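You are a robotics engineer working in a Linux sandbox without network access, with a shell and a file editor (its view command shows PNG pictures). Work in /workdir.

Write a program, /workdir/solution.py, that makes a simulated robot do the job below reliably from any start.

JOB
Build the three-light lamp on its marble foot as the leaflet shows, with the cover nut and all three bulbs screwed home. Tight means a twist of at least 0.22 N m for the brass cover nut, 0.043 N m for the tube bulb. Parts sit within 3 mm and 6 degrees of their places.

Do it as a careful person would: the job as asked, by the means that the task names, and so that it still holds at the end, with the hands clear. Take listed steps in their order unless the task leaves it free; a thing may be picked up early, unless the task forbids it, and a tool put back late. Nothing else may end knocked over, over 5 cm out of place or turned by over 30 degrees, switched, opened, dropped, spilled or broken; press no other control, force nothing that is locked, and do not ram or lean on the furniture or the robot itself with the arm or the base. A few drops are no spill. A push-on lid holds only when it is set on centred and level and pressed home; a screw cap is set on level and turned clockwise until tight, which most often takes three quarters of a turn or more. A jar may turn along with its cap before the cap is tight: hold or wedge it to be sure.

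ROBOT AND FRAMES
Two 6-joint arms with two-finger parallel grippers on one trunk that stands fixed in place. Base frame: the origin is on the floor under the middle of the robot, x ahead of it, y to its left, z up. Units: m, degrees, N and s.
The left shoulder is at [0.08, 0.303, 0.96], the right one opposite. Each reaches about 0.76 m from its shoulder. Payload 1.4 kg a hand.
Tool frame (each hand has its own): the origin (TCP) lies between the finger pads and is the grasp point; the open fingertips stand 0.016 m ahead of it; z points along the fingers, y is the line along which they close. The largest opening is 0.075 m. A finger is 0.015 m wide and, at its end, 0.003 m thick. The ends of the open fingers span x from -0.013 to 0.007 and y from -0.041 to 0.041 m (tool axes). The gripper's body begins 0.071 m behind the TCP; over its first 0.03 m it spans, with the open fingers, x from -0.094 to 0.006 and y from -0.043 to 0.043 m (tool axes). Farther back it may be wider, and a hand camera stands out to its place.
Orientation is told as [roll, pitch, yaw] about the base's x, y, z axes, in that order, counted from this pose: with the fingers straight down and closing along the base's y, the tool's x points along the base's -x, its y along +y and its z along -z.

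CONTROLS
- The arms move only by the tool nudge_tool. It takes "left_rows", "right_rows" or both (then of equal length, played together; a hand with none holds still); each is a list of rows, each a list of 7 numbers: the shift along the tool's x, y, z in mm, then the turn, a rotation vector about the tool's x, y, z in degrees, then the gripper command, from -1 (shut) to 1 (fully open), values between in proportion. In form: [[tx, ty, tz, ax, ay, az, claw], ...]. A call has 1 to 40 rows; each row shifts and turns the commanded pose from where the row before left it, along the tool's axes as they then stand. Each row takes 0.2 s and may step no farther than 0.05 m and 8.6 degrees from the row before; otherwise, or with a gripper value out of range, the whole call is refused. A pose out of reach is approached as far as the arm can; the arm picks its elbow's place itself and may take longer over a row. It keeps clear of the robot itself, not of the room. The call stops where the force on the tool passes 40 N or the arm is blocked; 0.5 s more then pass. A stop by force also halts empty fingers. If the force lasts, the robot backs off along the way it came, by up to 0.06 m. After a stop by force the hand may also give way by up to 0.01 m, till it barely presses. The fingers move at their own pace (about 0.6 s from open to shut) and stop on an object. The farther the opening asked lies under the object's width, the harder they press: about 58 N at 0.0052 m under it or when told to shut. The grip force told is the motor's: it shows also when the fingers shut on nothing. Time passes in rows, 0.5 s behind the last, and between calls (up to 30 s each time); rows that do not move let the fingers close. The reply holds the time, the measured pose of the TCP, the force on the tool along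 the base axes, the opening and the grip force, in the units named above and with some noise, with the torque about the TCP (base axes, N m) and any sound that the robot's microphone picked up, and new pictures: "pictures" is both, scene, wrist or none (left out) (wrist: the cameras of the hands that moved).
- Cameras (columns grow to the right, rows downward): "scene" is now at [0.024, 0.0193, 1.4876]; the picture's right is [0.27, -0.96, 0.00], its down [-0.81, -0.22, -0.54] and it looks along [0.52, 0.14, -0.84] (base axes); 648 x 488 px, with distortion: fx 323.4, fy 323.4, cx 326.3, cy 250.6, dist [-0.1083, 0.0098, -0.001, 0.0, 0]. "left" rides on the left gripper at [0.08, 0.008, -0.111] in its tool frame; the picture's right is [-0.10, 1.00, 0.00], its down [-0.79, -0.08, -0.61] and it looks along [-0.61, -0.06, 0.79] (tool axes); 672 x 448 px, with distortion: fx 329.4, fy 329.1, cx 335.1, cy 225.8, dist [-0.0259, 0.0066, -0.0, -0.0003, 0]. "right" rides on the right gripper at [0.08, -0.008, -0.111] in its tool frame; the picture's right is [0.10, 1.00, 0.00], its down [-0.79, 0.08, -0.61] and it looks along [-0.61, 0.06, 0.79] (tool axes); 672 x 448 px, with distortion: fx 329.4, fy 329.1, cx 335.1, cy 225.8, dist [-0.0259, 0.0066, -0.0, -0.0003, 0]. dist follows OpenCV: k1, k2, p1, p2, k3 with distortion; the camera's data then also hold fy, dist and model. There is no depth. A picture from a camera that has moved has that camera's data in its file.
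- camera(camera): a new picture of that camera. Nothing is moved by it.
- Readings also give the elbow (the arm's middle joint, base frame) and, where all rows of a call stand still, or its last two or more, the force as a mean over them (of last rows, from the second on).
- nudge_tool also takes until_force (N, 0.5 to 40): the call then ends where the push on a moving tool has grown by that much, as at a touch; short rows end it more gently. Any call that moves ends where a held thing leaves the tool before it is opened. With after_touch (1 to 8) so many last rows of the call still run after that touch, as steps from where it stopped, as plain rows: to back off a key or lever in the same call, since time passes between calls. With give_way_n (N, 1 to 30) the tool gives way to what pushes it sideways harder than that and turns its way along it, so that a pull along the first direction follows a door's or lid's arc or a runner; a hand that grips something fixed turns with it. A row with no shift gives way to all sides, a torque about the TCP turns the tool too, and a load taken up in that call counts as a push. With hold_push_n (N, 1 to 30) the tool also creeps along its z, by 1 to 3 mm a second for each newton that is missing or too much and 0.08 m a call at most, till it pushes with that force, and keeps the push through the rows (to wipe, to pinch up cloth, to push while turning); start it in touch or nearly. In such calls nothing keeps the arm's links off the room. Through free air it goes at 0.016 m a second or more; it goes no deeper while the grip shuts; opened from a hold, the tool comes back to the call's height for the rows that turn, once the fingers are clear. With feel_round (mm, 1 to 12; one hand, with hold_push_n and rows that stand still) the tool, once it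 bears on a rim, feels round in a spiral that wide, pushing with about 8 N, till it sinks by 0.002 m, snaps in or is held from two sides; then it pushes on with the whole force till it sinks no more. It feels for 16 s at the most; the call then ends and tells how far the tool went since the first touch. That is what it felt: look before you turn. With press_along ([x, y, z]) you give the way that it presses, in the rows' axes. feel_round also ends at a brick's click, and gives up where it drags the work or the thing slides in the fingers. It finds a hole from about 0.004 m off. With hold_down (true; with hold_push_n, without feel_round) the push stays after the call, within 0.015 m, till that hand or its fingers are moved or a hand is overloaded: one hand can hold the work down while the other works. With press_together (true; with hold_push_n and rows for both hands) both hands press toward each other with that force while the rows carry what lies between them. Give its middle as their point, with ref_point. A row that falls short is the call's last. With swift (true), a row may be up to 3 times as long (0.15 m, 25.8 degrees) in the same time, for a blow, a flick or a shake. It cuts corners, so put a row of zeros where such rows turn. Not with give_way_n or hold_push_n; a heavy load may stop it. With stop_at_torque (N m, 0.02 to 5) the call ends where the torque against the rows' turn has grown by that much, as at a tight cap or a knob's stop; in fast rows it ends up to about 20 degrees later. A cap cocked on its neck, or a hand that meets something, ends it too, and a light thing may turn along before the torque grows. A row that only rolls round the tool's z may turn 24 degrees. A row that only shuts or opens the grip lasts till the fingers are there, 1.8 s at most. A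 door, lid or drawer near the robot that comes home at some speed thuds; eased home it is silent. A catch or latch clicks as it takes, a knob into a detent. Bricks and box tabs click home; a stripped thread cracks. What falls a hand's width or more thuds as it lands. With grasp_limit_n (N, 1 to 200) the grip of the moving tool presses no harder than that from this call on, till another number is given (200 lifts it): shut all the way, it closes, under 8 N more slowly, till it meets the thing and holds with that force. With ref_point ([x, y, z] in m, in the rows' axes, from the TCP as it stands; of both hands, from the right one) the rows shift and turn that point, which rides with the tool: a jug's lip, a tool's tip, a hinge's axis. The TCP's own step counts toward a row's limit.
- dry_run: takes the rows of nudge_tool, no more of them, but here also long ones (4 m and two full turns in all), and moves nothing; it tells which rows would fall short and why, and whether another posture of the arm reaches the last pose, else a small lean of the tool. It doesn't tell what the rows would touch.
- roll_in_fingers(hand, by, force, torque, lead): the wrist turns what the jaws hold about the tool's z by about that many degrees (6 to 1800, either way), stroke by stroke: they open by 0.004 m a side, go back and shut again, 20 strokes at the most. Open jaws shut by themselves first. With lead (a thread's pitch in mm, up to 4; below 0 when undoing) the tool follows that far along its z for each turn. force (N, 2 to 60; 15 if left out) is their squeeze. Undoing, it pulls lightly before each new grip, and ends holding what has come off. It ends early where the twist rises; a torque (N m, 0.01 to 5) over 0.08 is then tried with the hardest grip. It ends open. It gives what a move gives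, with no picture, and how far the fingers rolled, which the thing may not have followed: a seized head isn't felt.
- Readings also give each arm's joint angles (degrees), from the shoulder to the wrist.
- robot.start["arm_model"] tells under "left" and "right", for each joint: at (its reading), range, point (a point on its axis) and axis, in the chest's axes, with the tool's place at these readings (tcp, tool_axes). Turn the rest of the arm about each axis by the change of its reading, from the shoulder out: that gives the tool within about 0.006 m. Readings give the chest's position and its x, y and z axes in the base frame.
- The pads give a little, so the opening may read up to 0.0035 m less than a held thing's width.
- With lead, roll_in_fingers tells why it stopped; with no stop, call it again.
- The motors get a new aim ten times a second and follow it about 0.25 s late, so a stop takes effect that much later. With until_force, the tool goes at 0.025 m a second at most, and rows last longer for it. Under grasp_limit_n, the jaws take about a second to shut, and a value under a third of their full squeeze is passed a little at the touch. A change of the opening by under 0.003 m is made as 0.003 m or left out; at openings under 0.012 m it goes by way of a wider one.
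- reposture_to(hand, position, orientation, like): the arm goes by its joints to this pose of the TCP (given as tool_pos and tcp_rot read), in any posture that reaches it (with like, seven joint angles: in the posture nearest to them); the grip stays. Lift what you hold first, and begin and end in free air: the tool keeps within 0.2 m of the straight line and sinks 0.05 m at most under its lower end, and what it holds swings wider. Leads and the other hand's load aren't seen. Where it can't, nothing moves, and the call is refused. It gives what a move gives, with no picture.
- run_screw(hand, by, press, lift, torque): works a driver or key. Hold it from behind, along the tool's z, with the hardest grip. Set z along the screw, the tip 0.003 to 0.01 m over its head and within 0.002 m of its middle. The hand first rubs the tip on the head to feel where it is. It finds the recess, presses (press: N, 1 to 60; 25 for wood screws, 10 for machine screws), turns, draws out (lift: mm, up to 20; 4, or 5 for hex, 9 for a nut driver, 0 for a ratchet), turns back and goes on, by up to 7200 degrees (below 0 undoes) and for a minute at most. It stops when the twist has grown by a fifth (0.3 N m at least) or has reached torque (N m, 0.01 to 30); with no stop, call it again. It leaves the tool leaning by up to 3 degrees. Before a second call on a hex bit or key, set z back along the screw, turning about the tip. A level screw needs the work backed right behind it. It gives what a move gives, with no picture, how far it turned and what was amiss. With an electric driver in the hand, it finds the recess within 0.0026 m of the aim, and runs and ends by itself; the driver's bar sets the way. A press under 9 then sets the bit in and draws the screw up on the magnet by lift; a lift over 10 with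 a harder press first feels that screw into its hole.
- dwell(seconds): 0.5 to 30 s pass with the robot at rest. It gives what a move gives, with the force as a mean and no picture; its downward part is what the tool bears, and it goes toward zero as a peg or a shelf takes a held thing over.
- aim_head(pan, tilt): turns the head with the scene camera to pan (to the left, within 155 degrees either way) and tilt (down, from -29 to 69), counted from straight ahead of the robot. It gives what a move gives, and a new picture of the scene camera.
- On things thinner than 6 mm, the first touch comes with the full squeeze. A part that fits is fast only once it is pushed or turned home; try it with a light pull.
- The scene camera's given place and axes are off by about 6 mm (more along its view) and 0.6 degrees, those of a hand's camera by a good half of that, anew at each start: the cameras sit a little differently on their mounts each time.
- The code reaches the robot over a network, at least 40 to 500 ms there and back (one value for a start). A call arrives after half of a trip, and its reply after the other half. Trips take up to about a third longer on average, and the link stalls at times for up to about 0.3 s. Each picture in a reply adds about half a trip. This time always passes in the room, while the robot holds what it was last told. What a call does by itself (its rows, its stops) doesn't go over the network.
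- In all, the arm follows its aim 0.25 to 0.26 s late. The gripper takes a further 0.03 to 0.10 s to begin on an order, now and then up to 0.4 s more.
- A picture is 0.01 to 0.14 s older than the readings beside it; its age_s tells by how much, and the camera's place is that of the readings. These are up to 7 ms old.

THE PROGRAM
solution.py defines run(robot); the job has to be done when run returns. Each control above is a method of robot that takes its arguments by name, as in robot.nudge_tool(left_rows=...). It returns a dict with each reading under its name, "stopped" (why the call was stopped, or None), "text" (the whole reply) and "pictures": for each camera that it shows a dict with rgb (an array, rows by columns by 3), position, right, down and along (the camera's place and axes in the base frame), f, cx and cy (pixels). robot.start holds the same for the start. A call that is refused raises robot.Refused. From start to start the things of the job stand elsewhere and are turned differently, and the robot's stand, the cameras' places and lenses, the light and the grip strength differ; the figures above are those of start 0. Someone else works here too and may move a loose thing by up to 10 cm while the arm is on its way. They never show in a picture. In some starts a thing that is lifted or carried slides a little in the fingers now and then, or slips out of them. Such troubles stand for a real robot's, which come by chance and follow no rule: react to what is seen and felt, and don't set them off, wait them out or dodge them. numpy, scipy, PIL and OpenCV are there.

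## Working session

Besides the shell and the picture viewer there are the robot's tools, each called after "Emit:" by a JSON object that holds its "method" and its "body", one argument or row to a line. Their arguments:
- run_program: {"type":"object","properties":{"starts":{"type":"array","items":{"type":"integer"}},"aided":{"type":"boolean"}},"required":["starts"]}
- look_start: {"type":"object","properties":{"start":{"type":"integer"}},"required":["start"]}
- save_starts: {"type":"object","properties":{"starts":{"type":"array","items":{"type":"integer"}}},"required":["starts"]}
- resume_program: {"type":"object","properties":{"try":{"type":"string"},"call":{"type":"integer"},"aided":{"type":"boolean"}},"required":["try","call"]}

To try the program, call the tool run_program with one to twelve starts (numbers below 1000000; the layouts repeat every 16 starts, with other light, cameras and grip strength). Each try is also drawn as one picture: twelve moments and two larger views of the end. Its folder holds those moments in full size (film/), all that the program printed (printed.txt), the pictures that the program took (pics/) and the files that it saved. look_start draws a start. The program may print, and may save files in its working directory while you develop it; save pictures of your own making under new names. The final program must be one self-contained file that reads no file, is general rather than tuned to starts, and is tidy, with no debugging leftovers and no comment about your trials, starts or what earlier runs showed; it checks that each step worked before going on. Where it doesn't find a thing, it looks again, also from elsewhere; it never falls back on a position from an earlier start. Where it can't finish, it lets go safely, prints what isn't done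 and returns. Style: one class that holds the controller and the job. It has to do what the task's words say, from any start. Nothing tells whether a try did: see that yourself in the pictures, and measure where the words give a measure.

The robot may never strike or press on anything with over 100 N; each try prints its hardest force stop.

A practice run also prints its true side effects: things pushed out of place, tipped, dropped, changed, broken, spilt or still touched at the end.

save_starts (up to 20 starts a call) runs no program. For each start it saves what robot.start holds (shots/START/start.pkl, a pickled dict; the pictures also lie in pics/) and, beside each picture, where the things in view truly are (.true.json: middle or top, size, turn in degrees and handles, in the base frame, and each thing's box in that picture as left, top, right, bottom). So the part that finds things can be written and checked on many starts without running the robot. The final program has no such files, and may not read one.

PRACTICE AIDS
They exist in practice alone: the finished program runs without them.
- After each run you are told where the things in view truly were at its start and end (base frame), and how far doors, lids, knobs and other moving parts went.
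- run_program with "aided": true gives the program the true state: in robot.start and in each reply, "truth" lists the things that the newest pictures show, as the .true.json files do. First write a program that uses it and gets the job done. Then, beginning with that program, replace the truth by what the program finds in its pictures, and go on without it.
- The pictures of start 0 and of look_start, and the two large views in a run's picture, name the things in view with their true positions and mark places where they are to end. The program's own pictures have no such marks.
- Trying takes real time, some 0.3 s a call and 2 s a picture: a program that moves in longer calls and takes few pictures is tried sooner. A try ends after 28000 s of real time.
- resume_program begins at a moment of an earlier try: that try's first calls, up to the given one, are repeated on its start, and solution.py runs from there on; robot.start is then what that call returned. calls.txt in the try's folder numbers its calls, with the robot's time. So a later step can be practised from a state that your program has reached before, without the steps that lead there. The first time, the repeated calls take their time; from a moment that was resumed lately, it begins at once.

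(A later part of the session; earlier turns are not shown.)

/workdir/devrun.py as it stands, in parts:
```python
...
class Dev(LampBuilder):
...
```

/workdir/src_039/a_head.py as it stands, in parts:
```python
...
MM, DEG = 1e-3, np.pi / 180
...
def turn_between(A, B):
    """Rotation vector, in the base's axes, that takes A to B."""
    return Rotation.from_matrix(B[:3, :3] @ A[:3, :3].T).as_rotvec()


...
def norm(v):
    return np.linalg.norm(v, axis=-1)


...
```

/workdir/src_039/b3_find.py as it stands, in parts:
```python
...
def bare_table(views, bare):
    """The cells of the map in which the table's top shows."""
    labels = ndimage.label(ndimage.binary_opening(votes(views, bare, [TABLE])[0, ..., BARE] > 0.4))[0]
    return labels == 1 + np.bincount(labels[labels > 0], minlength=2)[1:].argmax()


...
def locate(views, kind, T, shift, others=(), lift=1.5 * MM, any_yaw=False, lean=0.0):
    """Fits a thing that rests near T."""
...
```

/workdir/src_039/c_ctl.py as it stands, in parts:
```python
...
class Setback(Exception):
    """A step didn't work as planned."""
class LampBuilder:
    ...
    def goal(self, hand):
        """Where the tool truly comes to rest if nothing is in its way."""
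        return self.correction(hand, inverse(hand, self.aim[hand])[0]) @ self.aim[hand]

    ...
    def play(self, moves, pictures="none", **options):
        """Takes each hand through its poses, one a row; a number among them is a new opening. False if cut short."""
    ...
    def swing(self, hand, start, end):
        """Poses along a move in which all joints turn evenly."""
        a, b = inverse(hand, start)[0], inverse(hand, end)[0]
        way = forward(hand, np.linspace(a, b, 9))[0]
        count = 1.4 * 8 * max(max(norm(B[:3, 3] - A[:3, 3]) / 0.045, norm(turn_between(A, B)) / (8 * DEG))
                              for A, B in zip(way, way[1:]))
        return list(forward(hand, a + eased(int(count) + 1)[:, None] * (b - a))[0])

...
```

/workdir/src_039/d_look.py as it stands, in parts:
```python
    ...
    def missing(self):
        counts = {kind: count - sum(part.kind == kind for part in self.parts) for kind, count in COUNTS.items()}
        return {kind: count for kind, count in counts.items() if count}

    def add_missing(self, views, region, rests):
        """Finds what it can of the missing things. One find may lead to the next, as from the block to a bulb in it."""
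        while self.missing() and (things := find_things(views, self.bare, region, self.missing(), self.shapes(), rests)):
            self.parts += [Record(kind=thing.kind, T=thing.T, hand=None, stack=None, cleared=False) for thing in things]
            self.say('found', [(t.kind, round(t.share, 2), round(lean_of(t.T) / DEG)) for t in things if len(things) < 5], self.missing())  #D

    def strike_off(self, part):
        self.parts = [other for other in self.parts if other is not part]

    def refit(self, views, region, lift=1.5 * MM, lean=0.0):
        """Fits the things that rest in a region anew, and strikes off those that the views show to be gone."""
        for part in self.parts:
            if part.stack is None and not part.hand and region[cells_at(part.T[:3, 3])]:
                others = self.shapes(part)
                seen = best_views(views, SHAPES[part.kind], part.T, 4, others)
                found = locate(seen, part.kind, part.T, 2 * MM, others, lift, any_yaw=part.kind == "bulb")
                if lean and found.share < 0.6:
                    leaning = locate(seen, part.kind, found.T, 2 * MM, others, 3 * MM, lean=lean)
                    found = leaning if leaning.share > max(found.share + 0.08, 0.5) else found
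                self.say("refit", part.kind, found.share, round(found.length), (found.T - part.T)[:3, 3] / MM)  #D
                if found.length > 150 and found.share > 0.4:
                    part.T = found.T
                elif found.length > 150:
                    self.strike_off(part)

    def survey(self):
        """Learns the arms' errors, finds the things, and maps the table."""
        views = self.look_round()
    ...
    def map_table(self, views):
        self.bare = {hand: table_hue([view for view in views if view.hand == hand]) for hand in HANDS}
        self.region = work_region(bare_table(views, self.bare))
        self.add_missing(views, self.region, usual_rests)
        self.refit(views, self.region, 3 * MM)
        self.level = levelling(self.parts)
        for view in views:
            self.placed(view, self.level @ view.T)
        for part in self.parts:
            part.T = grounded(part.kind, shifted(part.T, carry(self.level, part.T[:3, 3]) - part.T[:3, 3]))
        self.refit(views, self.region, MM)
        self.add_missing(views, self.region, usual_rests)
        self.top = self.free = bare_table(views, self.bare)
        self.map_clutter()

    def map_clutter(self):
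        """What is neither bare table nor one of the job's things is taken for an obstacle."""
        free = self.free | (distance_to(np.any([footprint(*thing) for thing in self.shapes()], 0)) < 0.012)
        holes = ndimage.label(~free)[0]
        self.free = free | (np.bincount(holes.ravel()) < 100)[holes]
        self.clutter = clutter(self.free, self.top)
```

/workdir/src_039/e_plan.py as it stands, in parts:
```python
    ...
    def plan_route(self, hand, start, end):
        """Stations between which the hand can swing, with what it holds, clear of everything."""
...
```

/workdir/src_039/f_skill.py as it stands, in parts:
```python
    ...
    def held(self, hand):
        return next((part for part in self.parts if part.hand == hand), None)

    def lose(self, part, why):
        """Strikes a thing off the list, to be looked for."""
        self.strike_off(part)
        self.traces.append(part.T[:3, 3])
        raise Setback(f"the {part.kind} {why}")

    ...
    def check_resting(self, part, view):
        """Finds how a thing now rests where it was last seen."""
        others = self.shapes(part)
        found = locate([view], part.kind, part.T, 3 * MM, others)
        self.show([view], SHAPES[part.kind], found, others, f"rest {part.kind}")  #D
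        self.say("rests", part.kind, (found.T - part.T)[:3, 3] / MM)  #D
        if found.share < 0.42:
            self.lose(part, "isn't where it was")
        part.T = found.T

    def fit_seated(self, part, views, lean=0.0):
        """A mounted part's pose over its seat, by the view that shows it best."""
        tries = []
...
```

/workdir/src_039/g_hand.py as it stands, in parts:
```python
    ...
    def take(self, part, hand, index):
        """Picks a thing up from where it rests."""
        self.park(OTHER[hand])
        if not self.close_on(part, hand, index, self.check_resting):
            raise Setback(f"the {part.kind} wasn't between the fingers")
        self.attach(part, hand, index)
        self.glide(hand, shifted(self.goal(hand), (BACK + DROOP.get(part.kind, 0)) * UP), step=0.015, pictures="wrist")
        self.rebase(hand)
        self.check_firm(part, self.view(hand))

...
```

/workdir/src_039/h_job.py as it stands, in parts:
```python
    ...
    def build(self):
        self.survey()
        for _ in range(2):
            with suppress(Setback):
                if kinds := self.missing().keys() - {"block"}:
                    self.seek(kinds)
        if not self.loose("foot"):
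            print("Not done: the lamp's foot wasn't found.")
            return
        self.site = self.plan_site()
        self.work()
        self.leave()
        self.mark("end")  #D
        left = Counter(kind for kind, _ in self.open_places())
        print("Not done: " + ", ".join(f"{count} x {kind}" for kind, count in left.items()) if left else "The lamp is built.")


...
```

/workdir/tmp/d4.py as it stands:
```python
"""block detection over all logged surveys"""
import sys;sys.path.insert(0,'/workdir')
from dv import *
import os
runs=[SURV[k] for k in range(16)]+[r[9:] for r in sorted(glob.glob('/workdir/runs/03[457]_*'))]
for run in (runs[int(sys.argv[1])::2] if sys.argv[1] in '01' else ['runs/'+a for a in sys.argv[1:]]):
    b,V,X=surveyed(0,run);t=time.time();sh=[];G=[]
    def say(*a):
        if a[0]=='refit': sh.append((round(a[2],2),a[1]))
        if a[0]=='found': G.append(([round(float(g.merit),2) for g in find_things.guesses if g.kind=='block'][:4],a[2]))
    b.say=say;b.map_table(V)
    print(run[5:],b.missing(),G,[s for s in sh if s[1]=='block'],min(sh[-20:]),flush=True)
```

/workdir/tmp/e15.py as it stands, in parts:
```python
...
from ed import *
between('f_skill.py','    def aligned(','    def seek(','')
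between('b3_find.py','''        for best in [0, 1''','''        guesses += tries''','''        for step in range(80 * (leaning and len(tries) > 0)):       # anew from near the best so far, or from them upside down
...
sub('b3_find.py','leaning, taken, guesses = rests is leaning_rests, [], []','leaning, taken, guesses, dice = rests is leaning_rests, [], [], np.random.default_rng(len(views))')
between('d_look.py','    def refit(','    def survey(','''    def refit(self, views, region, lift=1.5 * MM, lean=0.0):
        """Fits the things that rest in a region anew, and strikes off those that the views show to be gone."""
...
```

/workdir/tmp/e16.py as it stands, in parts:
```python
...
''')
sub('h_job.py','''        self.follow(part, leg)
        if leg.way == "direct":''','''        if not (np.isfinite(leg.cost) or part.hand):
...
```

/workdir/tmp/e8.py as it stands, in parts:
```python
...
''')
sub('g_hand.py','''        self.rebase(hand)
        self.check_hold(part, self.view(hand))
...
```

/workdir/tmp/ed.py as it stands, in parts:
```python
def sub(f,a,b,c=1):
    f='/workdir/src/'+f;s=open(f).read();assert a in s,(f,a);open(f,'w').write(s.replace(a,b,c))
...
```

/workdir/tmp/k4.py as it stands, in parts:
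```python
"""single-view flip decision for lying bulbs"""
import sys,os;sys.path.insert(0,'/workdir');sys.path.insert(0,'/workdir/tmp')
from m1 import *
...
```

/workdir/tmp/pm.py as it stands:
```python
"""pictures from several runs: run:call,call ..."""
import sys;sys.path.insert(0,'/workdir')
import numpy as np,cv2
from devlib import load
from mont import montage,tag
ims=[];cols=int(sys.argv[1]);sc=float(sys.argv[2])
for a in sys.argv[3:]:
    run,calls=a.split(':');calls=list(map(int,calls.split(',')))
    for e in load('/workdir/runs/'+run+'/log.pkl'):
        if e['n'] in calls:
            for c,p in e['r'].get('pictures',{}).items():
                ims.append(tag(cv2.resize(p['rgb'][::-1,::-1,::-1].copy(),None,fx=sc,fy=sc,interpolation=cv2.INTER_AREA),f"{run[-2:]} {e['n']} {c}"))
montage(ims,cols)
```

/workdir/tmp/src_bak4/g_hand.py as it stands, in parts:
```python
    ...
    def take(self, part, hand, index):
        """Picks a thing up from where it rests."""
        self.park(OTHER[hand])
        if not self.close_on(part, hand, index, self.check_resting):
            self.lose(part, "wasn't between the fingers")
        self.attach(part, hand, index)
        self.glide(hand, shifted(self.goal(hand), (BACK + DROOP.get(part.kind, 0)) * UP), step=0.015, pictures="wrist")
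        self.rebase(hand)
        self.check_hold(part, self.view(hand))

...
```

```bash
cd /workdir && cat > tmp/e17.py <<'E'
import sys;sys.path.insert(0,'/workdir/tmp')
from ed import *
sub('f_skill.py','''found = locate([view], part.kind, part.T, 3 * MM, others)
''','''found = locate([view], part.kind, part.T, 3 * MM, others, any_yaw=part.kind == "bulb")
''')
sub('f_skill.py','''            self.lose(part, "isn't where it was")
        part.T = found.T
''','''            self.lose(part, "isn't where it was")
        turn, part.T = norm(turn_between(part.T, found.T)), found.T
        if turn > 30 * DEG:
            raise Setback(f"the {part.kind} lies otherwise than was thought")
''')
sub('g_hand.py','''            raise Setback(f"the {part.kind} wasn't between the fingers")
        self.attach''','''            self.lose(part, "wasn't between the fingers")
        self.attach''')
sub('d_look.py','''    def refit(self, views, region, lift=1.5 * MM, lean=0.0):
        """Fits the things that rest in a region anew, and strikes off those that the views show to be gone."""
''','''    def refit(self, views, region, lift=1.5 * MM, lean=0.0):
        """Fits the things that rest in a region anew, and strikes off those that the views show to be gone.

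        Returns those that it kept, but in doubt."""
        doubted = []
''')
sub('d_look.py','''                    part.T = found.T
                elif found.length > 150:
                    self.strike_off(part)
''','''                    part.T = found.T
                    doubted += [part] * (found.share < 0.52)
                elif found.length > 150:
                    self.strike_off(part)
        return doubted
''')
sub('d_look.py','''        self.refit(views, self.region, MM)
        self.add_missing(views, self.region, usual_rests)
        self.top = self.free = bare_table(views, self.bare)
        self.map_clutter()
''','''        doubted = self.refit(views, self.region, MM)
        self.add_missing(views, self.region, usual_rests)
        self.top = self.free = bare_table(views, self.bare)
        self.map_clutter()
        self.traces = [part.T[:3, 3] for part in doubted]
        for part in doubted:
            self.strike_off(part)
''')
E
python tmp/e17.py; grep -n "def turn_between" -A4 src/a_head.py
```

```text
59:def turn_between(A, B):
60-    """Rotation vector, in the base's axes, that takes A to B."""
61-    return Rotation.from_matrix(B[:3, :3] @ A[:3, :3].T).as_rotvec()
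62-
63-
```

```bash
cd /workdir && python - <<'E'
import sys;sys.path.insert(0,'/workdir/tmp')
from ed import *
sub('h_job.py','''                if kinds := self.missing().keys() - {"block"}:
''','''                if (kinds := self.missing().keys() - {"block"}) or self.traces:
''')
E
cat > tmp/sol_inj.py <<'E'
"""practice: the whole job, with parts let fall on purpose now and then"""
import sys
sys.path.insert(0,'/workdir')
import devrun
from devrun import *
devrun.LIMIT=5
class Inj(Dev):
    def travel(s,hand,end,opening=None,**o):
        p=s.held(hand)
        if not p or p.kind=='foot' or s.setbacks or s._r.random()>.2: return Dev.travel(s,hand,end,opening,**o)
        poses=[s.goal(hand)]
        for T in s.plan_route(hand,poses[0],end): poses+=s.swing(hand,poses[-1],T)
        k=int(s._r.integers(0,len(poses)))
        s.play({hand:poses[1:k+1]+[min(p.width+.012,WIDE)]+[poses[k]]});s.opening[hand]=.03
        s.say('DROP',p.kind,k,len(poses),p.T[:3,3]*100);s.lose(p,'was let go')
def run(robot):
    b=Inj(robot);b._r=np.random.default_rng(int(abs(robot.start['left_tool_pos'][0])*1e4))
    try:
        b.build()
    except Exception:
        b.say(traceback.format_exc());print('CRASH',traceback.format_exc()[-600:])
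E
cp tmp/sol_inj.py solution.py; OMP_NUM_THREADS=1 timeout 500 python tmp/d4.py 039_start107 2>&1 | cut -c1-200
```

```text
039_start107 {'bulb': 1} [([0.9, 0.64, 0.2, 0.2], {'arm': 1}), ([], {})] [(0.84, 'block'), (0.85, 'block')] (0.43, 'bulb')
```

Emit:
{"method": "run_program", "body": {
  "starts": [107,97,99,100,101,103,104,118]
}}

```text
start 107: the program ran to its end; ended at 2311 s after 883 calls; force stops 0; side effects: none; picture: runs/040_start107/film.png
truly, at the start (base frame, m): marble lamp foot middle [0.48, -0.02, 0.799], turned -90.0 degrees; turned red column middle [0.556, -0.18, 0.769], turned 3.0 degrees; brass arm hub middle [0.32, -0.276, 0.751], turned 28.0 degrees; black lamp arm middle [0.34, -0.411, 0.78], turned -88.0 degrees; brass drip cup middle [0.447, 0.104, 0.745], turned 74.0 degrees; cream candle sleeve middle [0.362, -0.057, 0.765], turned -102.0 degrees; indigo candle shade middle [0.355, 0.411, 0.775], turned 171.0 degrees; black lamp arm middle [0.46, -0.367, 0.78], turned 9.0 degrees; brass drip cup middle [0.526, 0.125, 0.745], turned 5.0 degrees; cream candle sleeve middle [0.409, 0.208, 0.765], turned 44.0 degrees; indigo candle shade middle [0.502, 0.413, 0.775], turned 138.0 degrees; black lamp arm middle [0.539, -0.12, 0.78], turned 3.0 degrees; brass drip cup middle [0.348, 0.037, 0.745], turned -10.0 degrees; cream candle sleeve middle [0.324, 0.249, 0.765], turned -3.0 degrees; indigo candle shade middle [0.532, 0.249, 0.775], turned -98.0 degrees; brass cover nut middle [0.452, -0.232, 0.761], turned 38.0 degrees
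truly, at the end (base frame, m): marble lamp foot middle [0.364, 0.001, 0.799], turned 11.0 degrees; turned red column middle [0.365, 0.001, 0.793], turned -9.0 degrees; brass arm hub middle [0.364, 0.002, 0.833], turned -50.0 degrees; black lamp arm middle [0.42, -0.019, 0.87], turned -21.0 degrees; brass drip cup middle [0.292, -0.06, 0.861], turned 82.0 degrees; cream candle sleeve middle [0.453, -0.032, 0.884], turned -62.0 degrees; indigo candle shade middle [0.452, -0.032, 0.928], turned 91.0 degrees; black lamp arm middle [0.319, -0.037, 0.87], turned -140.0 degrees; cream candle sleeve middle [0.292, -0.06, 0.884], turned -38.0 degrees; indigo candle shade middle [0.292, -0.06, 0.928], turned 163.0 degrees; black lamp arm middle [0.354, 0.06, 0.87], turned 101.0 degrees; brass drip cup middle [0.453, -0.032, 0.861], turned 38.0 degrees; indigo candle shade middle [0.348, 0.094, 0.928], turned -128.0 degrees; brass cover nut middle [0.364, 0.001, 0.866], turned 123.0 degrees; tube bulb middle [0.453, -0.032, 0.925], turned -93.0 degrees; tube bulb middle [0.292, -0.059, 0.925], turned -161.0 degrees
Setback: the arm was let go.
Setback: the cup was let go.
Setback: the bulb was let go.
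Setback: the bulb isn't where it was.
Setback: the bulb was let go.
Setback: the bulb isn't where it was.
Setback: the fingers met something beside the bulb.
Setback: the bulb can't be taken as it seems to lie.
Setback: the bulb can't be taken as it seems to lie.
Setback: the bulb can't be taken as it seems to lie.
Setback: the shade was let go.
The lamp is built.

start 97: the program ran to its end; ended at 1138 s after 296 calls; force stops 0; side effects: cl finial on the floor; cl candle0 on the floor; picture: runs/040_start97/film.png
truly, at the start (base frame, m): marble lamp foot middle [0.383, 0.036, 0.799], turned -89.0 degrees; turned red column middle [0.468, -0.108, 0.769], turned -114.0 degrees; brass arm hub middle [0.38, -0.143, 0.751], turned 23.0 degrees; black lamp arm middle [0.27, -0.296, 0.78], turned -90.0 degrees; brass drip cup middle [0.281, 0.19, 0.745], turned -69.0 degrees; cream candle sleeve middle [0.262, 0.09, 0.765], turned -103.0 degrees; indigo candle shade middle [0.25, 0.501, 0.775], turned 17.0 degrees; black lamp arm middle [0.269, -0.203, 0.78], turned 179.0 degrees; brass drip cup middle [0.367, 0.188, 0.745], turned 44.0 degrees; cream candle sleeve middle [0.236, 0.276, 0.765], turned -125.0 degrees; indigo candle shade middle [0.392, 0.45, 0.775], turned -98.0 degrees; black lamp arm middle [0.396, -0.342, 0.78], turned -84.0 degrees; brass drip cup middle [0.47, 0.154, 0.745], turned -84.0 degrees; cream candle sleeve middle [0.315, 0.292, 0.765], turned -63.0 degrees; indigo candle shade middle [0.422, 0.303, 0.775], turned -86.0 degrees; brass cover nut middle [0.249, -0.001, 0.761], turned -11.0 degrees
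truly, at the end (base frame, m): marble lamp foot middle [0.364, 0.001, 0.799], turned 8.0 degrees; turned red column middle [0.364, 0.001, 0.793], turned -9.0 degrees; brass arm hub middle [0.364, 0.001, 0.833], turned -50.0 degrees; black lamp arm middle [0.353, 0.061, 0.868], turned 100.0 degrees; brass drip cup middle [0.278, 0.192, 0.745], turned -72.0 degrees; indigo candle shade middle [0.25, 0.501, 0.775], turned 17.0 degrees; black lamp arm middle [0.316, -0.039, 0.868], turned -141.0 degrees; brass drip cup middle [0.367, 0.188, 0.745], turned 44.0 degrees; cream candle sleeve middle [0.236, 0.276, 0.765], turned -125.0 degrees; indigo candle shade middle [0.392, 0.45, 0.775], turned -98.0 degrees; black lamp arm middle [0.422, -0.02, 0.868], turned -19.0 degrees; brass drip cup middle [0.47, 0.154, 0.745], turned -84.0 degrees; cream candle sleeve middle [0.315, 0.292, 0.765], turned -63.0 degrees; indigo candle shade middle [0.422, 0.303, 0.775], turned -86.0 degrees; tube bulb middle [0.263, -0.395, 0.752], turned -125.0 degrees; tube bulb middle [0.194, -0.277, 0.752], turned -145.0 degrees
Setback: the arm was let go.
Setback: the arm has shifted in the fingers.
Setback: the nut was let go.
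Setback: can't find nut, sleeve.
Setback: can't find nut, sleeve.
Setback: can't find nut, sleeve.
Setback: can't find nut, sleeve.
Not done: 1 x nut, 3 x cup, 3 x sleeve, 3 x bulb, 3 x shade

start 99: the program ran to its end; ended at 1647 s after 498 calls; force stops 0; side effects: none; picture: runs/040_start99/film.png
truly, at the start (base frame, m): marble lamp foot middle [0.423, 0.057, 0.799], turned -178.0 degrees; turned red column middle [0.368, -0.149, 0.769], turned -87.0 degrees; brass arm hub middle [0.281, -0.143, 0.751], turned -58.0 degrees; black lamp arm middle [0.283, -0.294, 0.78], turned -84.0 degrees; brass drip cup middle [0.342, 0.189, 0.745], turned 166.0 degrees; cream candle sleeve middle [0.302, 0.095, 0.765], turned 65.0 degrees; indigo candle shade middle [0.311, 0.53, 0.775], turned 48.0 degrees; black lamp arm middle [0.324, -0.06, 0.78], turned 167.0 degrees; brass drip cup middle [0.236, 0.205, 0.745], turned 160.0 degrees; cream candle sleeve middle [0.301, 0.356, 0.765], turned 84.0 degrees; indigo candle shade middle [0.454, 0.496, 0.775], turned 87.0 degrees; black lamp arm middle [0.437, -0.387, 0.78], turned -79.0 degrees; brass drip cup middle [0.426, 0.191, 0.745], turned -84.0 degrees; cream candle sleeve middle [0.307, 0.257, 0.765], turned -6.0 degrees; indigo candle shade middle [0.491, 0.341, 0.775], turned -82.0 degrees; brass cover nut middle [0.469, -0.117, 0.761], turned 167.0 degrees
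truly, at the end (base frame, m): marble lamp foot middle [0.347, -0.011, 0.799], turned -149.0 degrees; turned red column middle [0.347, -0.011, 0.793], turned -39.0 degrees; brass arm hub middle [0.347, -0.011, 0.833], turned -121.0 degrees; black lamp arm middle [0.346, -0.07, 0.87], turned -92.0 degrees; brass drip cup middle [0.43, 0.036, 0.861], turned -92.0 degrees; cream candle sleeve middle [0.267, 0.039, 0.884], turned 54.0 degrees; indigo candle shade middle [0.311, 0.53, 0.775], turned 48.0 degrees; black lamp arm middle [0.399, 0.019, 0.87], turned 30.0 degrees; brass drip cup middle [0.345, -0.105, 0.861], turned 63.0 degrees; cream candle sleeve middle [0.571, 0.166, 0.758], turned 100.0 degrees; indigo candle shade middle [0.454, 0.496, 0.775], turned 87.0 degrees; black lamp arm middle [0.296, 0.02, 0.87], turned 148.0 degrees; brass drip cup middle [0.267, 0.039, 0.861], turned -94.0 degrees; cream candle sleeve middle [0.43, 0.036, 0.884], turned -129.0 degrees; indigo candle shade middle [0.491, 0.341, 0.775], turned -82.0 degrees; brass cover nut middle [0.347, -0.011, 0.866], turned -180.0 degrees
Setback: the column isn't where it was.
Setback: the cup was let go.
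Setback: the sleeve was let go.
Setback: can't find sleeve.
Setback: can't find sleeve.
Setback: the sleeve isn't where it was.
Setback: can't find sleeve.
Setback: can't find sleeve.
Setback: can't find sleeve.
Not done: 1 x sleeve, 3 x bulb, 3 x shade

start 100: the program ran to its end; ended at 1813 s after 712 calls; force stops 0; side effects: none; picture: runs/040_start100/film.png
truly, at the start (base frame, m): marble lamp foot middle [0.446, 0.015, 0.799], turned -10.0 degrees; turned red column middle [0.475, -0.136, 0.769], turned -84.0 degrees; brass arm hub middle [0.375, -0.153, 0.751], turned 60.0 degrees; black lamp arm middle [0.297, 0.009, 0.78], turned -172.0 degrees; brass drip cup middle [0.312, 0.188, 0.745], turned -137.0 degrees; cream candle sleeve middle [0.283, 0.083, 0.765], turned -71.0 degrees; indigo candle shade middle [0.325, 0.519, 0.775], turned -19.0 degrees; black lamp arm middle [0.296, -0.281, 0.78], turned -19.0 degrees; brass drip cup middle [0.363, 0.356, 0.745], turned 44.0 degrees; cream candle sleeve middle [0.269, 0.307, 0.765], turned 59.0 degrees; indigo candle shade middle [0.473, 0.498, 0.775], turned 161.0 degrees; black lamp arm middle [0.421, -0.276, 0.78], turned 90.0 degrees; brass drip cup middle [0.397, 0.166, 0.745], turned -103.0 degrees; cream candle sleeve middle [0.455, 0.235, 0.765], turned -94.0 degrees; indigo candle shade middle [0.488, 0.345, 0.775], turned -95.0 degrees; brass cover nut middle [0.258, -0.197, 0.761], turned 137.0 degrees
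truly, at the end (base frame, m): marble lamp foot middle [0.345, -0.003, 0.799], turned 30.0 degrees; turned red column middle [0.345, -0.003, 0.793], turned -40.0 degrees; brass arm hub middle [0.345, -0.003, 0.833], turned 9.0 degrees; black lamp arm middle [0.393, 0.034, 0.87], turned 37.0 degrees; brass drip cup middle [0.258, 0.034, 0.861], turned 61.0 degrees; cream candle sleeve middle [0.258, 0.034, 0.884], turned -75.0 degrees; indigo candle shade middle [0.422, 0.055, 0.928], turned -41.0 degrees; black lamp arm middle [0.355, -0.062, 0.87], turned -81.0 degrees; cream candle sleeve middle [0.36, -0.097, 0.884], turned 77.0 degrees; indigo candle shade middle [0.361, -0.097, 0.928], turned -170.0 degrees; black lamp arm middle [0.29, 0.02, 0.87], turned 157.0 degrees; brass drip cup middle [0.36, -0.096, 0.861], turned 177.0 degrees; indigo candle shade middle [0.515, -0.03, 0.777], turned -20.0 degrees; brass cover nut middle [0.345, -0.003, 0.866], turned 5.0 degrees; tube bulb middle [0.258, 0.034, 0.925], turned -96.0 degrees; tube bulb middle [0.36, -0.096, 0.925], turned -104.0 degrees
Setback: the column isn't where it was.
Setback: the hub was let go.
Setback: the hub slipped out of the fingers.
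Setback: the arm slipped out of the fingers.
Setback: the cup was let go.
Setback: the shade slipped out of the fingers.
Setback: the shade was let go.
Setback: the shade can't be taken as it seems to lie.
Setback: the shade can't be taken as it seems to lie.
Setback: the shade can't be taken as it seems to lie.
Setback: the shade can't be taken as it seems to lie.
Not done: 1 x shade

start 101: the program ran to its end; ended at 1290 s after 407 calls; force stops 0; side effects: cl foot is still touched; cl arm1 is still touched; picture: runs/040_start101/film.png
truly, at the start (base frame, m): marble lamp foot middle [0.466, 0.114, 0.799], turned 92.0 degrees; turned red column middle [0.249, 0.016, 0.769], turned -8.0 degrees; brass arm hub middle [0.377, -0.354, 0.751], turned 163.0 degrees; black lamp arm middle [0.312, -0.25, 0.78], turned -158.0 degrees; brass drip cup middle [0.377, 0.302, 0.745], turned -13.0 degrees; cream candle sleeve middle [0.348, 0.186, 0.765], turned 165.0 degrees; indigo candle shade middle [0.308, 0.566, 0.775], turned -32.0 degrees; black lamp arm middle [0.315, 0.021, 0.78], turned 94.0 degrees; brass drip cup middle [0.452, 0.586, 0.745], turned -77.0 degrees; cream candle sleeve middle [0.288, 0.319, 0.765], turned -92.0 degrees; indigo candle shade middle [0.477, 0.481, 0.775], turned -85.0 degrees; black lamp arm middle [0.393, -0.059, 0.78], turned 120.0 degrees; brass drip cup middle [0.48, 0.229, 0.745], turned -83.0 degrees; cream candle sleeve middle [0.255, 0.204, 0.765], turned 96.0 degrees; indigo candle shade middle [0.478, 0.342, 0.775], turned -86.0 degrees; brass cover nut middle [0.5, -0.101, 0.761], turned 12.0 degrees
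truly, at the end (base frame, m): marble lamp foot middle [0.347, 0.066, 0.799], turned 101.0 degrees; turned red column middle [0.347, 0.067, 0.793], turned 1.0 degrees; black lamp arm middle [0.309, 0.112, 0.87], turned 129.0 degrees; brass drip cup middle [0.255, 0.054, 0.745], turned 110.0 degrees; black lamp arm middle [0.327, 0.01, 0.87], turned -108.0 degrees; brass drip cup middle [0.44, 0.084, 0.861], turned 174.0 degrees; cream candle sleeve middle [0.288, 0.319, 0.765], turned -92.0 degrees; black lamp arm middle [0.406, 0.077, 0.87], turned 11.0 degrees; brass drip cup middle [0.288, 0.139, 0.861], turned -71.0 degrees; cream candle sleeve middle [0.255, 0.204, 0.765], turned 96.0 degrees; indigo candle shade middle [0.478, 0.342, 0.775], turned -86.0 degrees; brass cover nut middle [0.347, 0.066, 0.866], turned 3.0 degrees; tube bulb middle [0.507, -0.013, 0.752], turned -123.0 degrees; tube bulb middle [0.264, -0.106, 0.752], turned -110.0 degrees; tube bulb middle [0.432, -0.29, 0.752], turned -103.0 degrees; three-hole bulb holder middle [0.525, -0.265, 0.75], turned -90.0 degrees
Setback: the hub was let go.
Setback: the arm was let go.
Setback: the cup was let go.
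Setback: the cup was let go.
Setback: the cup can't be taken as it seems to lie.
Setback: the cup can't be taken as it seems to lie.
Setback: the fingers met something beside the cup.
Setback: no free way for the left hand.
Not done: 1 x cup, 3 x sleeve, 3 x bulb, 3 x shade

start 103: the program ran to its end; ended at 1545 s after 450 calls; force stops 0; side effects: none; picture: runs/040_start103/film.png
truly, at the start (base frame, m): marble lamp foot middle [0.416, 0.023, 0.799], turned 4.0 degrees; turned red column middle [0.196, -0.156, 0.769], turned 97.0 degrees; brass arm hub middle [0.364, -0.155, 0.751], turned -97.0 degrees; black lamp arm middle [0.278, -0.267, 0.78], turned 16.0 degrees; brass drip cup middle [0.241, 0.283, 0.745], turned -87.0 degrees; cream candle sleeve middle [0.428, 0.158, 0.765], turned -87.0 degrees; indigo candle shade middle [0.246, 0.531, 0.775], turned 171.0 degrees; black lamp arm middle [0.264, 0.021, 0.78], turned 155.0 degrees; brass drip cup middle [0.354, 0.197, 0.745], turned -57.0 degrees; cream candle sleeve middle [0.248, 0.164, 0.765], turned 123.0 degrees; indigo candle shade middle [0.418, 0.55, 0.775], turned -133.0 degrees; black lamp arm middle [0.306, -0.372, 0.78], turned -178.0 degrees; brass drip cup middle [0.457, 0.249, 0.745], turned -75.0 degrees; cream candle sleeve middle [0.356, 0.274, 0.765], turned 30.0 degrees; indigo candle shade middle [0.388, 0.412, 0.775], turned -91.0 degrees; brass cover nut middle [0.273, -0.11, 0.761], turned 5.0 degrees
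truly, at the end (base frame, m): marble lamp foot middle [0.343, 0.021, 0.799], turned 37.0 degrees; turned red column middle [0.343, 0.021, 0.793], turned 52.0 degrees; brass arm hub middle [0.343, 0.021, 0.833], turned 2.0 degrees; black lamp arm middle [0.393, 0.054, 0.87], turned 35.0 degrees; brass drip cup middle [0.422, 0.074, 0.861], turned -23.0 degrees; cream candle sleeve middle [0.428, 0.158, 0.765], turned -87.0 degrees; indigo candle shade middle [0.246, 0.531, 0.775], turned 171.0 degrees; black lamp arm middle [0.347, -0.039, 0.87], turned -86.0 degrees; brass drip cup middle [0.259, 0.062, 0.861], turned -12.0 degrees; cream candle sleeve middle [0.248, 0.164, 0.765], turned 123.0 degrees; indigo candle shade middle [0.418, 0.55, 0.775], turned -133.0 degrees; black lamp arm middle [0.29, 0.047, 0.87], turned 155.0 degrees; brass drip cup middle [0.345, -0.034, 0.852], turned 148.0 degrees; cream candle sleeve middle [0.356, 0.274, 0.765], turned 30.0 degrees; indigo candle shade middle [0.378, 0.353, 0.775], turned -88.0 degrees; brass cover nut middle [0.343, 0.021, 0.866], turned -135.0 degrees
Setback: the column was let go.
Setback: the arm was let go.
Setback: the column isn't where it was.
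Setback: the cup was let go.
Setback: the cup can't be taken as it seems to lie.
Setback: can't find cup.
Setback: can't find cup.
Setback: can't find cup.
Not done: 1 x cup, 3 x sleeve, 3 x bulb, 3 x shade

start 104: the program ran to its end; ended at 2372 s after 841 calls; force stops 0; side effects: none; picture: runs/040_start104/film.png
truly, at the start (base frame, m): marble lamp foot middle [0.568, 0.111, 0.799], turned 168.0 degrees; turned red column middle [0.482, -0.037, 0.769], turned -163.0 degrees; brass arm hub middle [0.368, -0.072, 0.751], turned 18.0 degrees; black lamp arm middle [0.391, -0.34, 0.78], turned 17.0 degrees; brass drip cup middle [0.435, 0.194, 0.745], turned 99.0 degrees; cream candle sleeve middle [0.393, 0.275, 0.765], turned -9.0 degrees; indigo candle shade middle [0.439, 0.547, 0.775], turned -91.0 degrees; black lamp arm middle [0.441, -0.174, 0.78], turned -30.0 degrees; brass drip cup middle [0.529, 0.245, 0.745], turned -94.0 degrees; cream candle sleeve middle [0.388, 0.365, 0.765], turned -103.0 degrees; indigo candle shade middle [0.589, 0.536, 0.775], turned -8.0 degrees; black lamp arm middle [0.54, -0.176, 0.78], turned -67.0 degrees; brass drip cup middle [0.604, 0.262, 0.745], turned -87.0 degrees; cream candle sleeve middle [0.491, 0.329, 0.765], turned -29.0 degrees; indigo candle shade middle [0.588, 0.374, 0.775], turned -99.0 degrees; brass cover nut middle [0.417, 0.067, 0.761], turned -151.0 degrees
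truly, at the end (base frame, m): marble lamp foot middle [0.412, 0.042, 0.799], turned 177.0 degrees; turned red column middle [0.412, 0.042, 0.793], turned -102.0 degrees; brass arm hub middle [0.412, 0.042, 0.833], turned -20.0 degrees; black lamp arm middle [0.375, 0.089, 0.87], turned 127.0 degrees; brass drip cup middle [0.506, 0.055, 0.861], turned 56.0 degrees; cream candle sleeve middle [0.506, 0.055, 0.884], turned -75.0 degrees; indigo candle shade middle [0.507, 0.055, 0.928], turned -134.0 degrees; black lamp arm middle [0.471, 0.05, 0.87], turned 7.0 degrees; cream candle sleeve middle [0.375, -0.046, 0.884], turned -66.0 degrees; indigo candle shade middle [0.355, 0.117, 0.928], turned -42.0 degrees; black lamp arm middle [0.39, -0.013, 0.87], turned -113.0 degrees; brass drip cup middle [0.376, -0.046, 0.861], turned -139.0 degrees; indigo candle shade middle [0.375, -0.046, 0.928], turned -83.0 degrees; brass cover nut middle [0.412, 0.042, 0.866], turned -155.0 degrees; tube bulb middle [0.506, 0.055, 0.925], turned -104.0 degrees; tube bulb middle [0.354, 0.118, 0.925], turned 169.0 degrees
Setback: the column slipped out of the fingers.
Setback: the sleeve was let go.
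Setback: the sleeve was let go.
Setback: the sleeve isn't where it was.
Setback: the bulb slipped out of the fingers.
Setback: the shade was let go.
Setback: the shade wasn't between the fingers.
The lamp is built.

start 118: the program ran to its end; ended at 1057 s after 269 calls; force stops 0; side effects: none; picture: runs/040_start118/film.png
truly, at the start (base frame, m): marble lamp foot middle [0.504, 0.19, 0.799], turned 74.0 degrees; turned red column middle [0.462, -0.143, 0.769], turned -97.0 degrees; brass arm hub middle [0.489, -0.005, 0.751], turned 86.0 degrees; black lamp arm middle [0.378, 0.046, 0.78], turned -157.0 degrees; brass drip cup middle [0.351, 0.515, 0.745], turned 156.0 degrees; cream candle sleeve middle [0.331, 0.397, 0.765], turned 177.0 degrees; indigo candle shade middle [0.391, 0.626, 0.775], turned 80.0 degrees; black lamp arm middle [0.324, -0.251, 0.78], turned 92.0 degrees; brass drip cup middle [0.434, 0.341, 0.745], turned -14.0 degrees; cream candle sleeve middle [0.345, 0.132, 0.765], turned 9.0 degrees; indigo candle shade middle [0.533, 0.65, 0.775], turned -48.0 degrees; black lamp arm middle [0.479, -0.22, 0.78], turned -157.0 degrees; brass drip cup middle [0.533, 0.348, 0.745], turned -103.0 degrees; cream candle sleeve middle [0.285, 0.262, 0.765], turned 126.0 degrees; indigo candle shade middle [0.528, 0.486, 0.775], turned -106.0 degrees; brass cover nut middle [0.336, -0.145, 0.761], turned -160.0 degrees
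truly, at the end (base frame, m): marble lamp foot middle [0.364, -0.018, 0.799], turned 173.0 degrees; turned red column middle [0.364, -0.018, 0.793], turned -58.0 degrees; brass arm hub middle [0.364, -0.018, 0.833], turned 69.0 degrees; black lamp arm middle [0.423, 0.022, 0.793], turned 171.0 degrees; brass drip cup middle [0.351, 0.515, 0.745], turned 156.0 degrees; cream candle sleeve middle [0.331, 0.397, 0.765], turned 177.0 degrees; indigo candle shade middle [0.391, 0.626, 0.775], turned 80.0 degrees; black lamp arm middle [0.354, 0.043, 0.868], turned 100.0 degrees; brass drip cup middle [0.434, 0.341, 0.745], turned -14.0 degrees; cream candle sleeve middle [0.339, 0.149, 0.765], turned 19.0 degrees; indigo candle shade middle [0.533, 0.65, 0.775], turned -48.0 degrees; black lamp arm middle [0.422, -0.04, 0.868], turned -21.0 degrees; brass drip cup middle [0.533, 0.348, 0.745], turned -103.0 degrees; cream candle sleeve middle [0.373, 0.246, 0.765], turned 127.0 degrees; indigo candle shade middle [0.528, 0.486, 0.775], turned -106.0 degrees; brass cover nut middle [0.336, -0.145, 0.761], turned -160.0 degrees
Setback: the bulb isn't where it was.
Setback: the arm was let go.
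Setback: can't find arm.
Setback: can't find arm.
Setback: can't find arm.
Setback: can't find arm.
Setback: can't find arm.
Setback: can't find arm.
Not done: 1 x arm, 1 x nut, 3 x cup, 3 x sleeve, 3 x bulb, 3 x shade
```

```bash
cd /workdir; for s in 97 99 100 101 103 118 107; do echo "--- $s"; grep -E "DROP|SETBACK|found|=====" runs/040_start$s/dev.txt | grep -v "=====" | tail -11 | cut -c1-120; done
```

```text
--- 97
119 SETBACK the arm was let go
125 found [('arm', 0.41, 96)] {'cup': 1, 'sleeve': 1}
125 found [('cup', 0.57, 5)] {'sleeve': 1}
125 found [('sleeve', 0.56, 81)] {}
167 SETBACK the arm has shifted in the fingers
216 DROP nut 7 11 [30.9  2.3 90.1]
216 SETBACK the nut was let go
240 SETBACK can't find nut, sleeve
258 SETBACK can't find nut, sleeve
276 SETBACK can't find nut, sleeve
294 SETBACK can't find nut, sleeve
--- 99
263 SETBACK the cup was let go
269 found [('cup', 0.78, 0)] {}
355 DROP sleeve 14 15 [26.3  3.9 93.9]
355 SETBACK the sleeve was let go
379 SETBACK can't find sleeve
416 SETBACK can't find sleeve
434 found [('sleeve', 0.46, 141)] {}
436 SETBACK the sleeve isn't where it was
460 SETBACK can't find sleeve
478 SETBACK can't find sleeve
496 SETBACK can't find sleeve
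--- 100
660 found [('shade', 0.78, 0)] {}
691 DROP shade 15 17 [27.6  4.7 98.5]
691 SETBACK the shade was let go
699 found [('shade', 0.68, 92)] {}
699 SETBACK the shade can't be taken as it seems to lie
703 found [('shade', 0.67, 106)] {}
703 SETBACK the shade can't be taken as it seems to lie
707 found [('shade', 0.45, 106)] {}
707 SETBACK the shade can't be taken as it seems to lie
711 found [('shade', 0.67, 106)] {}
711 SETBACK the shade can't be taken as it seems to lie
--- 101
321 SETBACK the cup was let go
327 found [('cup', 0.52, 180)] {}
387 DROP cup 13 27 [33.1  5.2 99.1]
387 SETBACK the cup was let go
393 found [('cup', 0.72, 0)] {}
393 SETBACK the cup can't be taken as it seems to lie
397 found [('cup', 0.78, 0)] {}
397 SETBACK the cup can't be taken as it seems to lie
401 found [('cup', 0.65, 0)] {}
407 SETBACK the fingers met something beside the cup
407 SETBACK no free way for the left hand
--- 103
39 found [('arm', 0.5, 96)] {}
41 SETBACK the column isn't where it was
45 found [('column', 0.7, 94)] {}
365 DROP cup 16 17 [34.8 -7.3 94. ]
365 SETBACK the cup was let go
389 found [('shade', 0.7, 0)] {'cup': 1}
389 found [('cup', 0.64, 142)] {}
389 SETBACK the cup can't be taken as it seems to lie
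412 SETBACK can't find cup
430 SETBACK can't find cup
448 SETBACK can't find cup
--- 118
25 SETBACK the bulb isn't where it was
31 found [('bulb', 0.69, 90), ('sleeve', 0.46, 0)] {}
132 DROP arm 29 31 [35.4  8.5 86.9]
132 SETBACK the arm was let go
138 found [('sleeve', 0.62, 0)] {'arm': 1}
156 SETBACK can't find arm
195 SETBACK can't find arm
213 SETBACK can't find arm
231 SETBACK can't find arm
249 SETBACK can't find arm
267 SETBACK can't find arm
--- 107
602 found [('bulb', 0.68, 90)] {}
608 SETBACK the fingers met something beside the bulb
680 SETBACK the bulb can't be taken as it seems to lie
686 found [('bulb', 0.81, 90)] {}
686 SETBACK the bulb can't be taken as it seems to lie
690 found [('bulb', 0.81, 90)] {}
690 SETBACK the bulb can't be taken as it seems to lie
694 found [('bulb', 0.78, 90)] {}
804 DROP shade 13 20 [ 51.5   6.5 100.2]
804 SETBACK the shade was let go
810 found [('shade', 0.74, 0)] {}
```

```bash
cd /workdir && python tmp/pm.py 3 0.75 040_start100:692,695,696 040_start101:391,392,406 040_start103:369,370,371 040_start118:136,137,138 040_start107:684,685,686 040_start99:359,360,435; sed -n '/^393 /,$p' runs/040_start101/dev.txt | grep -v "refit\| view " | cut -c1-200 | tail -22
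```

```text
393 ===== cup 2 clock 1229.1 real 1768 cpu 190
393 SETBACK the cup can't be taken as it seems to lie
394 ===== cup 2 clock 1235.6 real 1774 cpu 191
397 found [('cup', 0.78, 0)] {}
397 ===== cup 2 clock 1250.0 real 1790 cpu 194
397 SETBACK the cup can't be taken as it seems to lie
398 ===== cup 2 clock 1256.8 real 1797 cpu 195
401 found [('cup', 0.65, 0)] {}
401 ===== cup 2 clock 1270.5 real 1811 cpu 197
401 leg cup direct left 10.21
402   fit rest cup l 0.76 772 [-0.3  0.3  1. ]
402 rests cup [-0.9  1.   1.5]
403 settle left [-1.2 -1.1 -2.2] [-0.1 -0.2  0.2]
404 settle left [-1.8  1.5 -3. ] [ 0.5  0.3 -0.2]
405 settle left [-0.1 -0.9 -0.5] [-0.   0.1  0.1]
406   fit rest cup l 0.71 872 [-0.1  0.   0. ]
406 rests cup [-0.2  0.1  0. ]
407 SETBACK the fingers met something beside the cup
407 ===== cup 2 clock 1290.4 real 1848 cpu 207
407 leg cup direct right 7.25
407 SETBACK no free way for the left hand
407 ===== end clock 1290.4 real 1865 cpu 223
```

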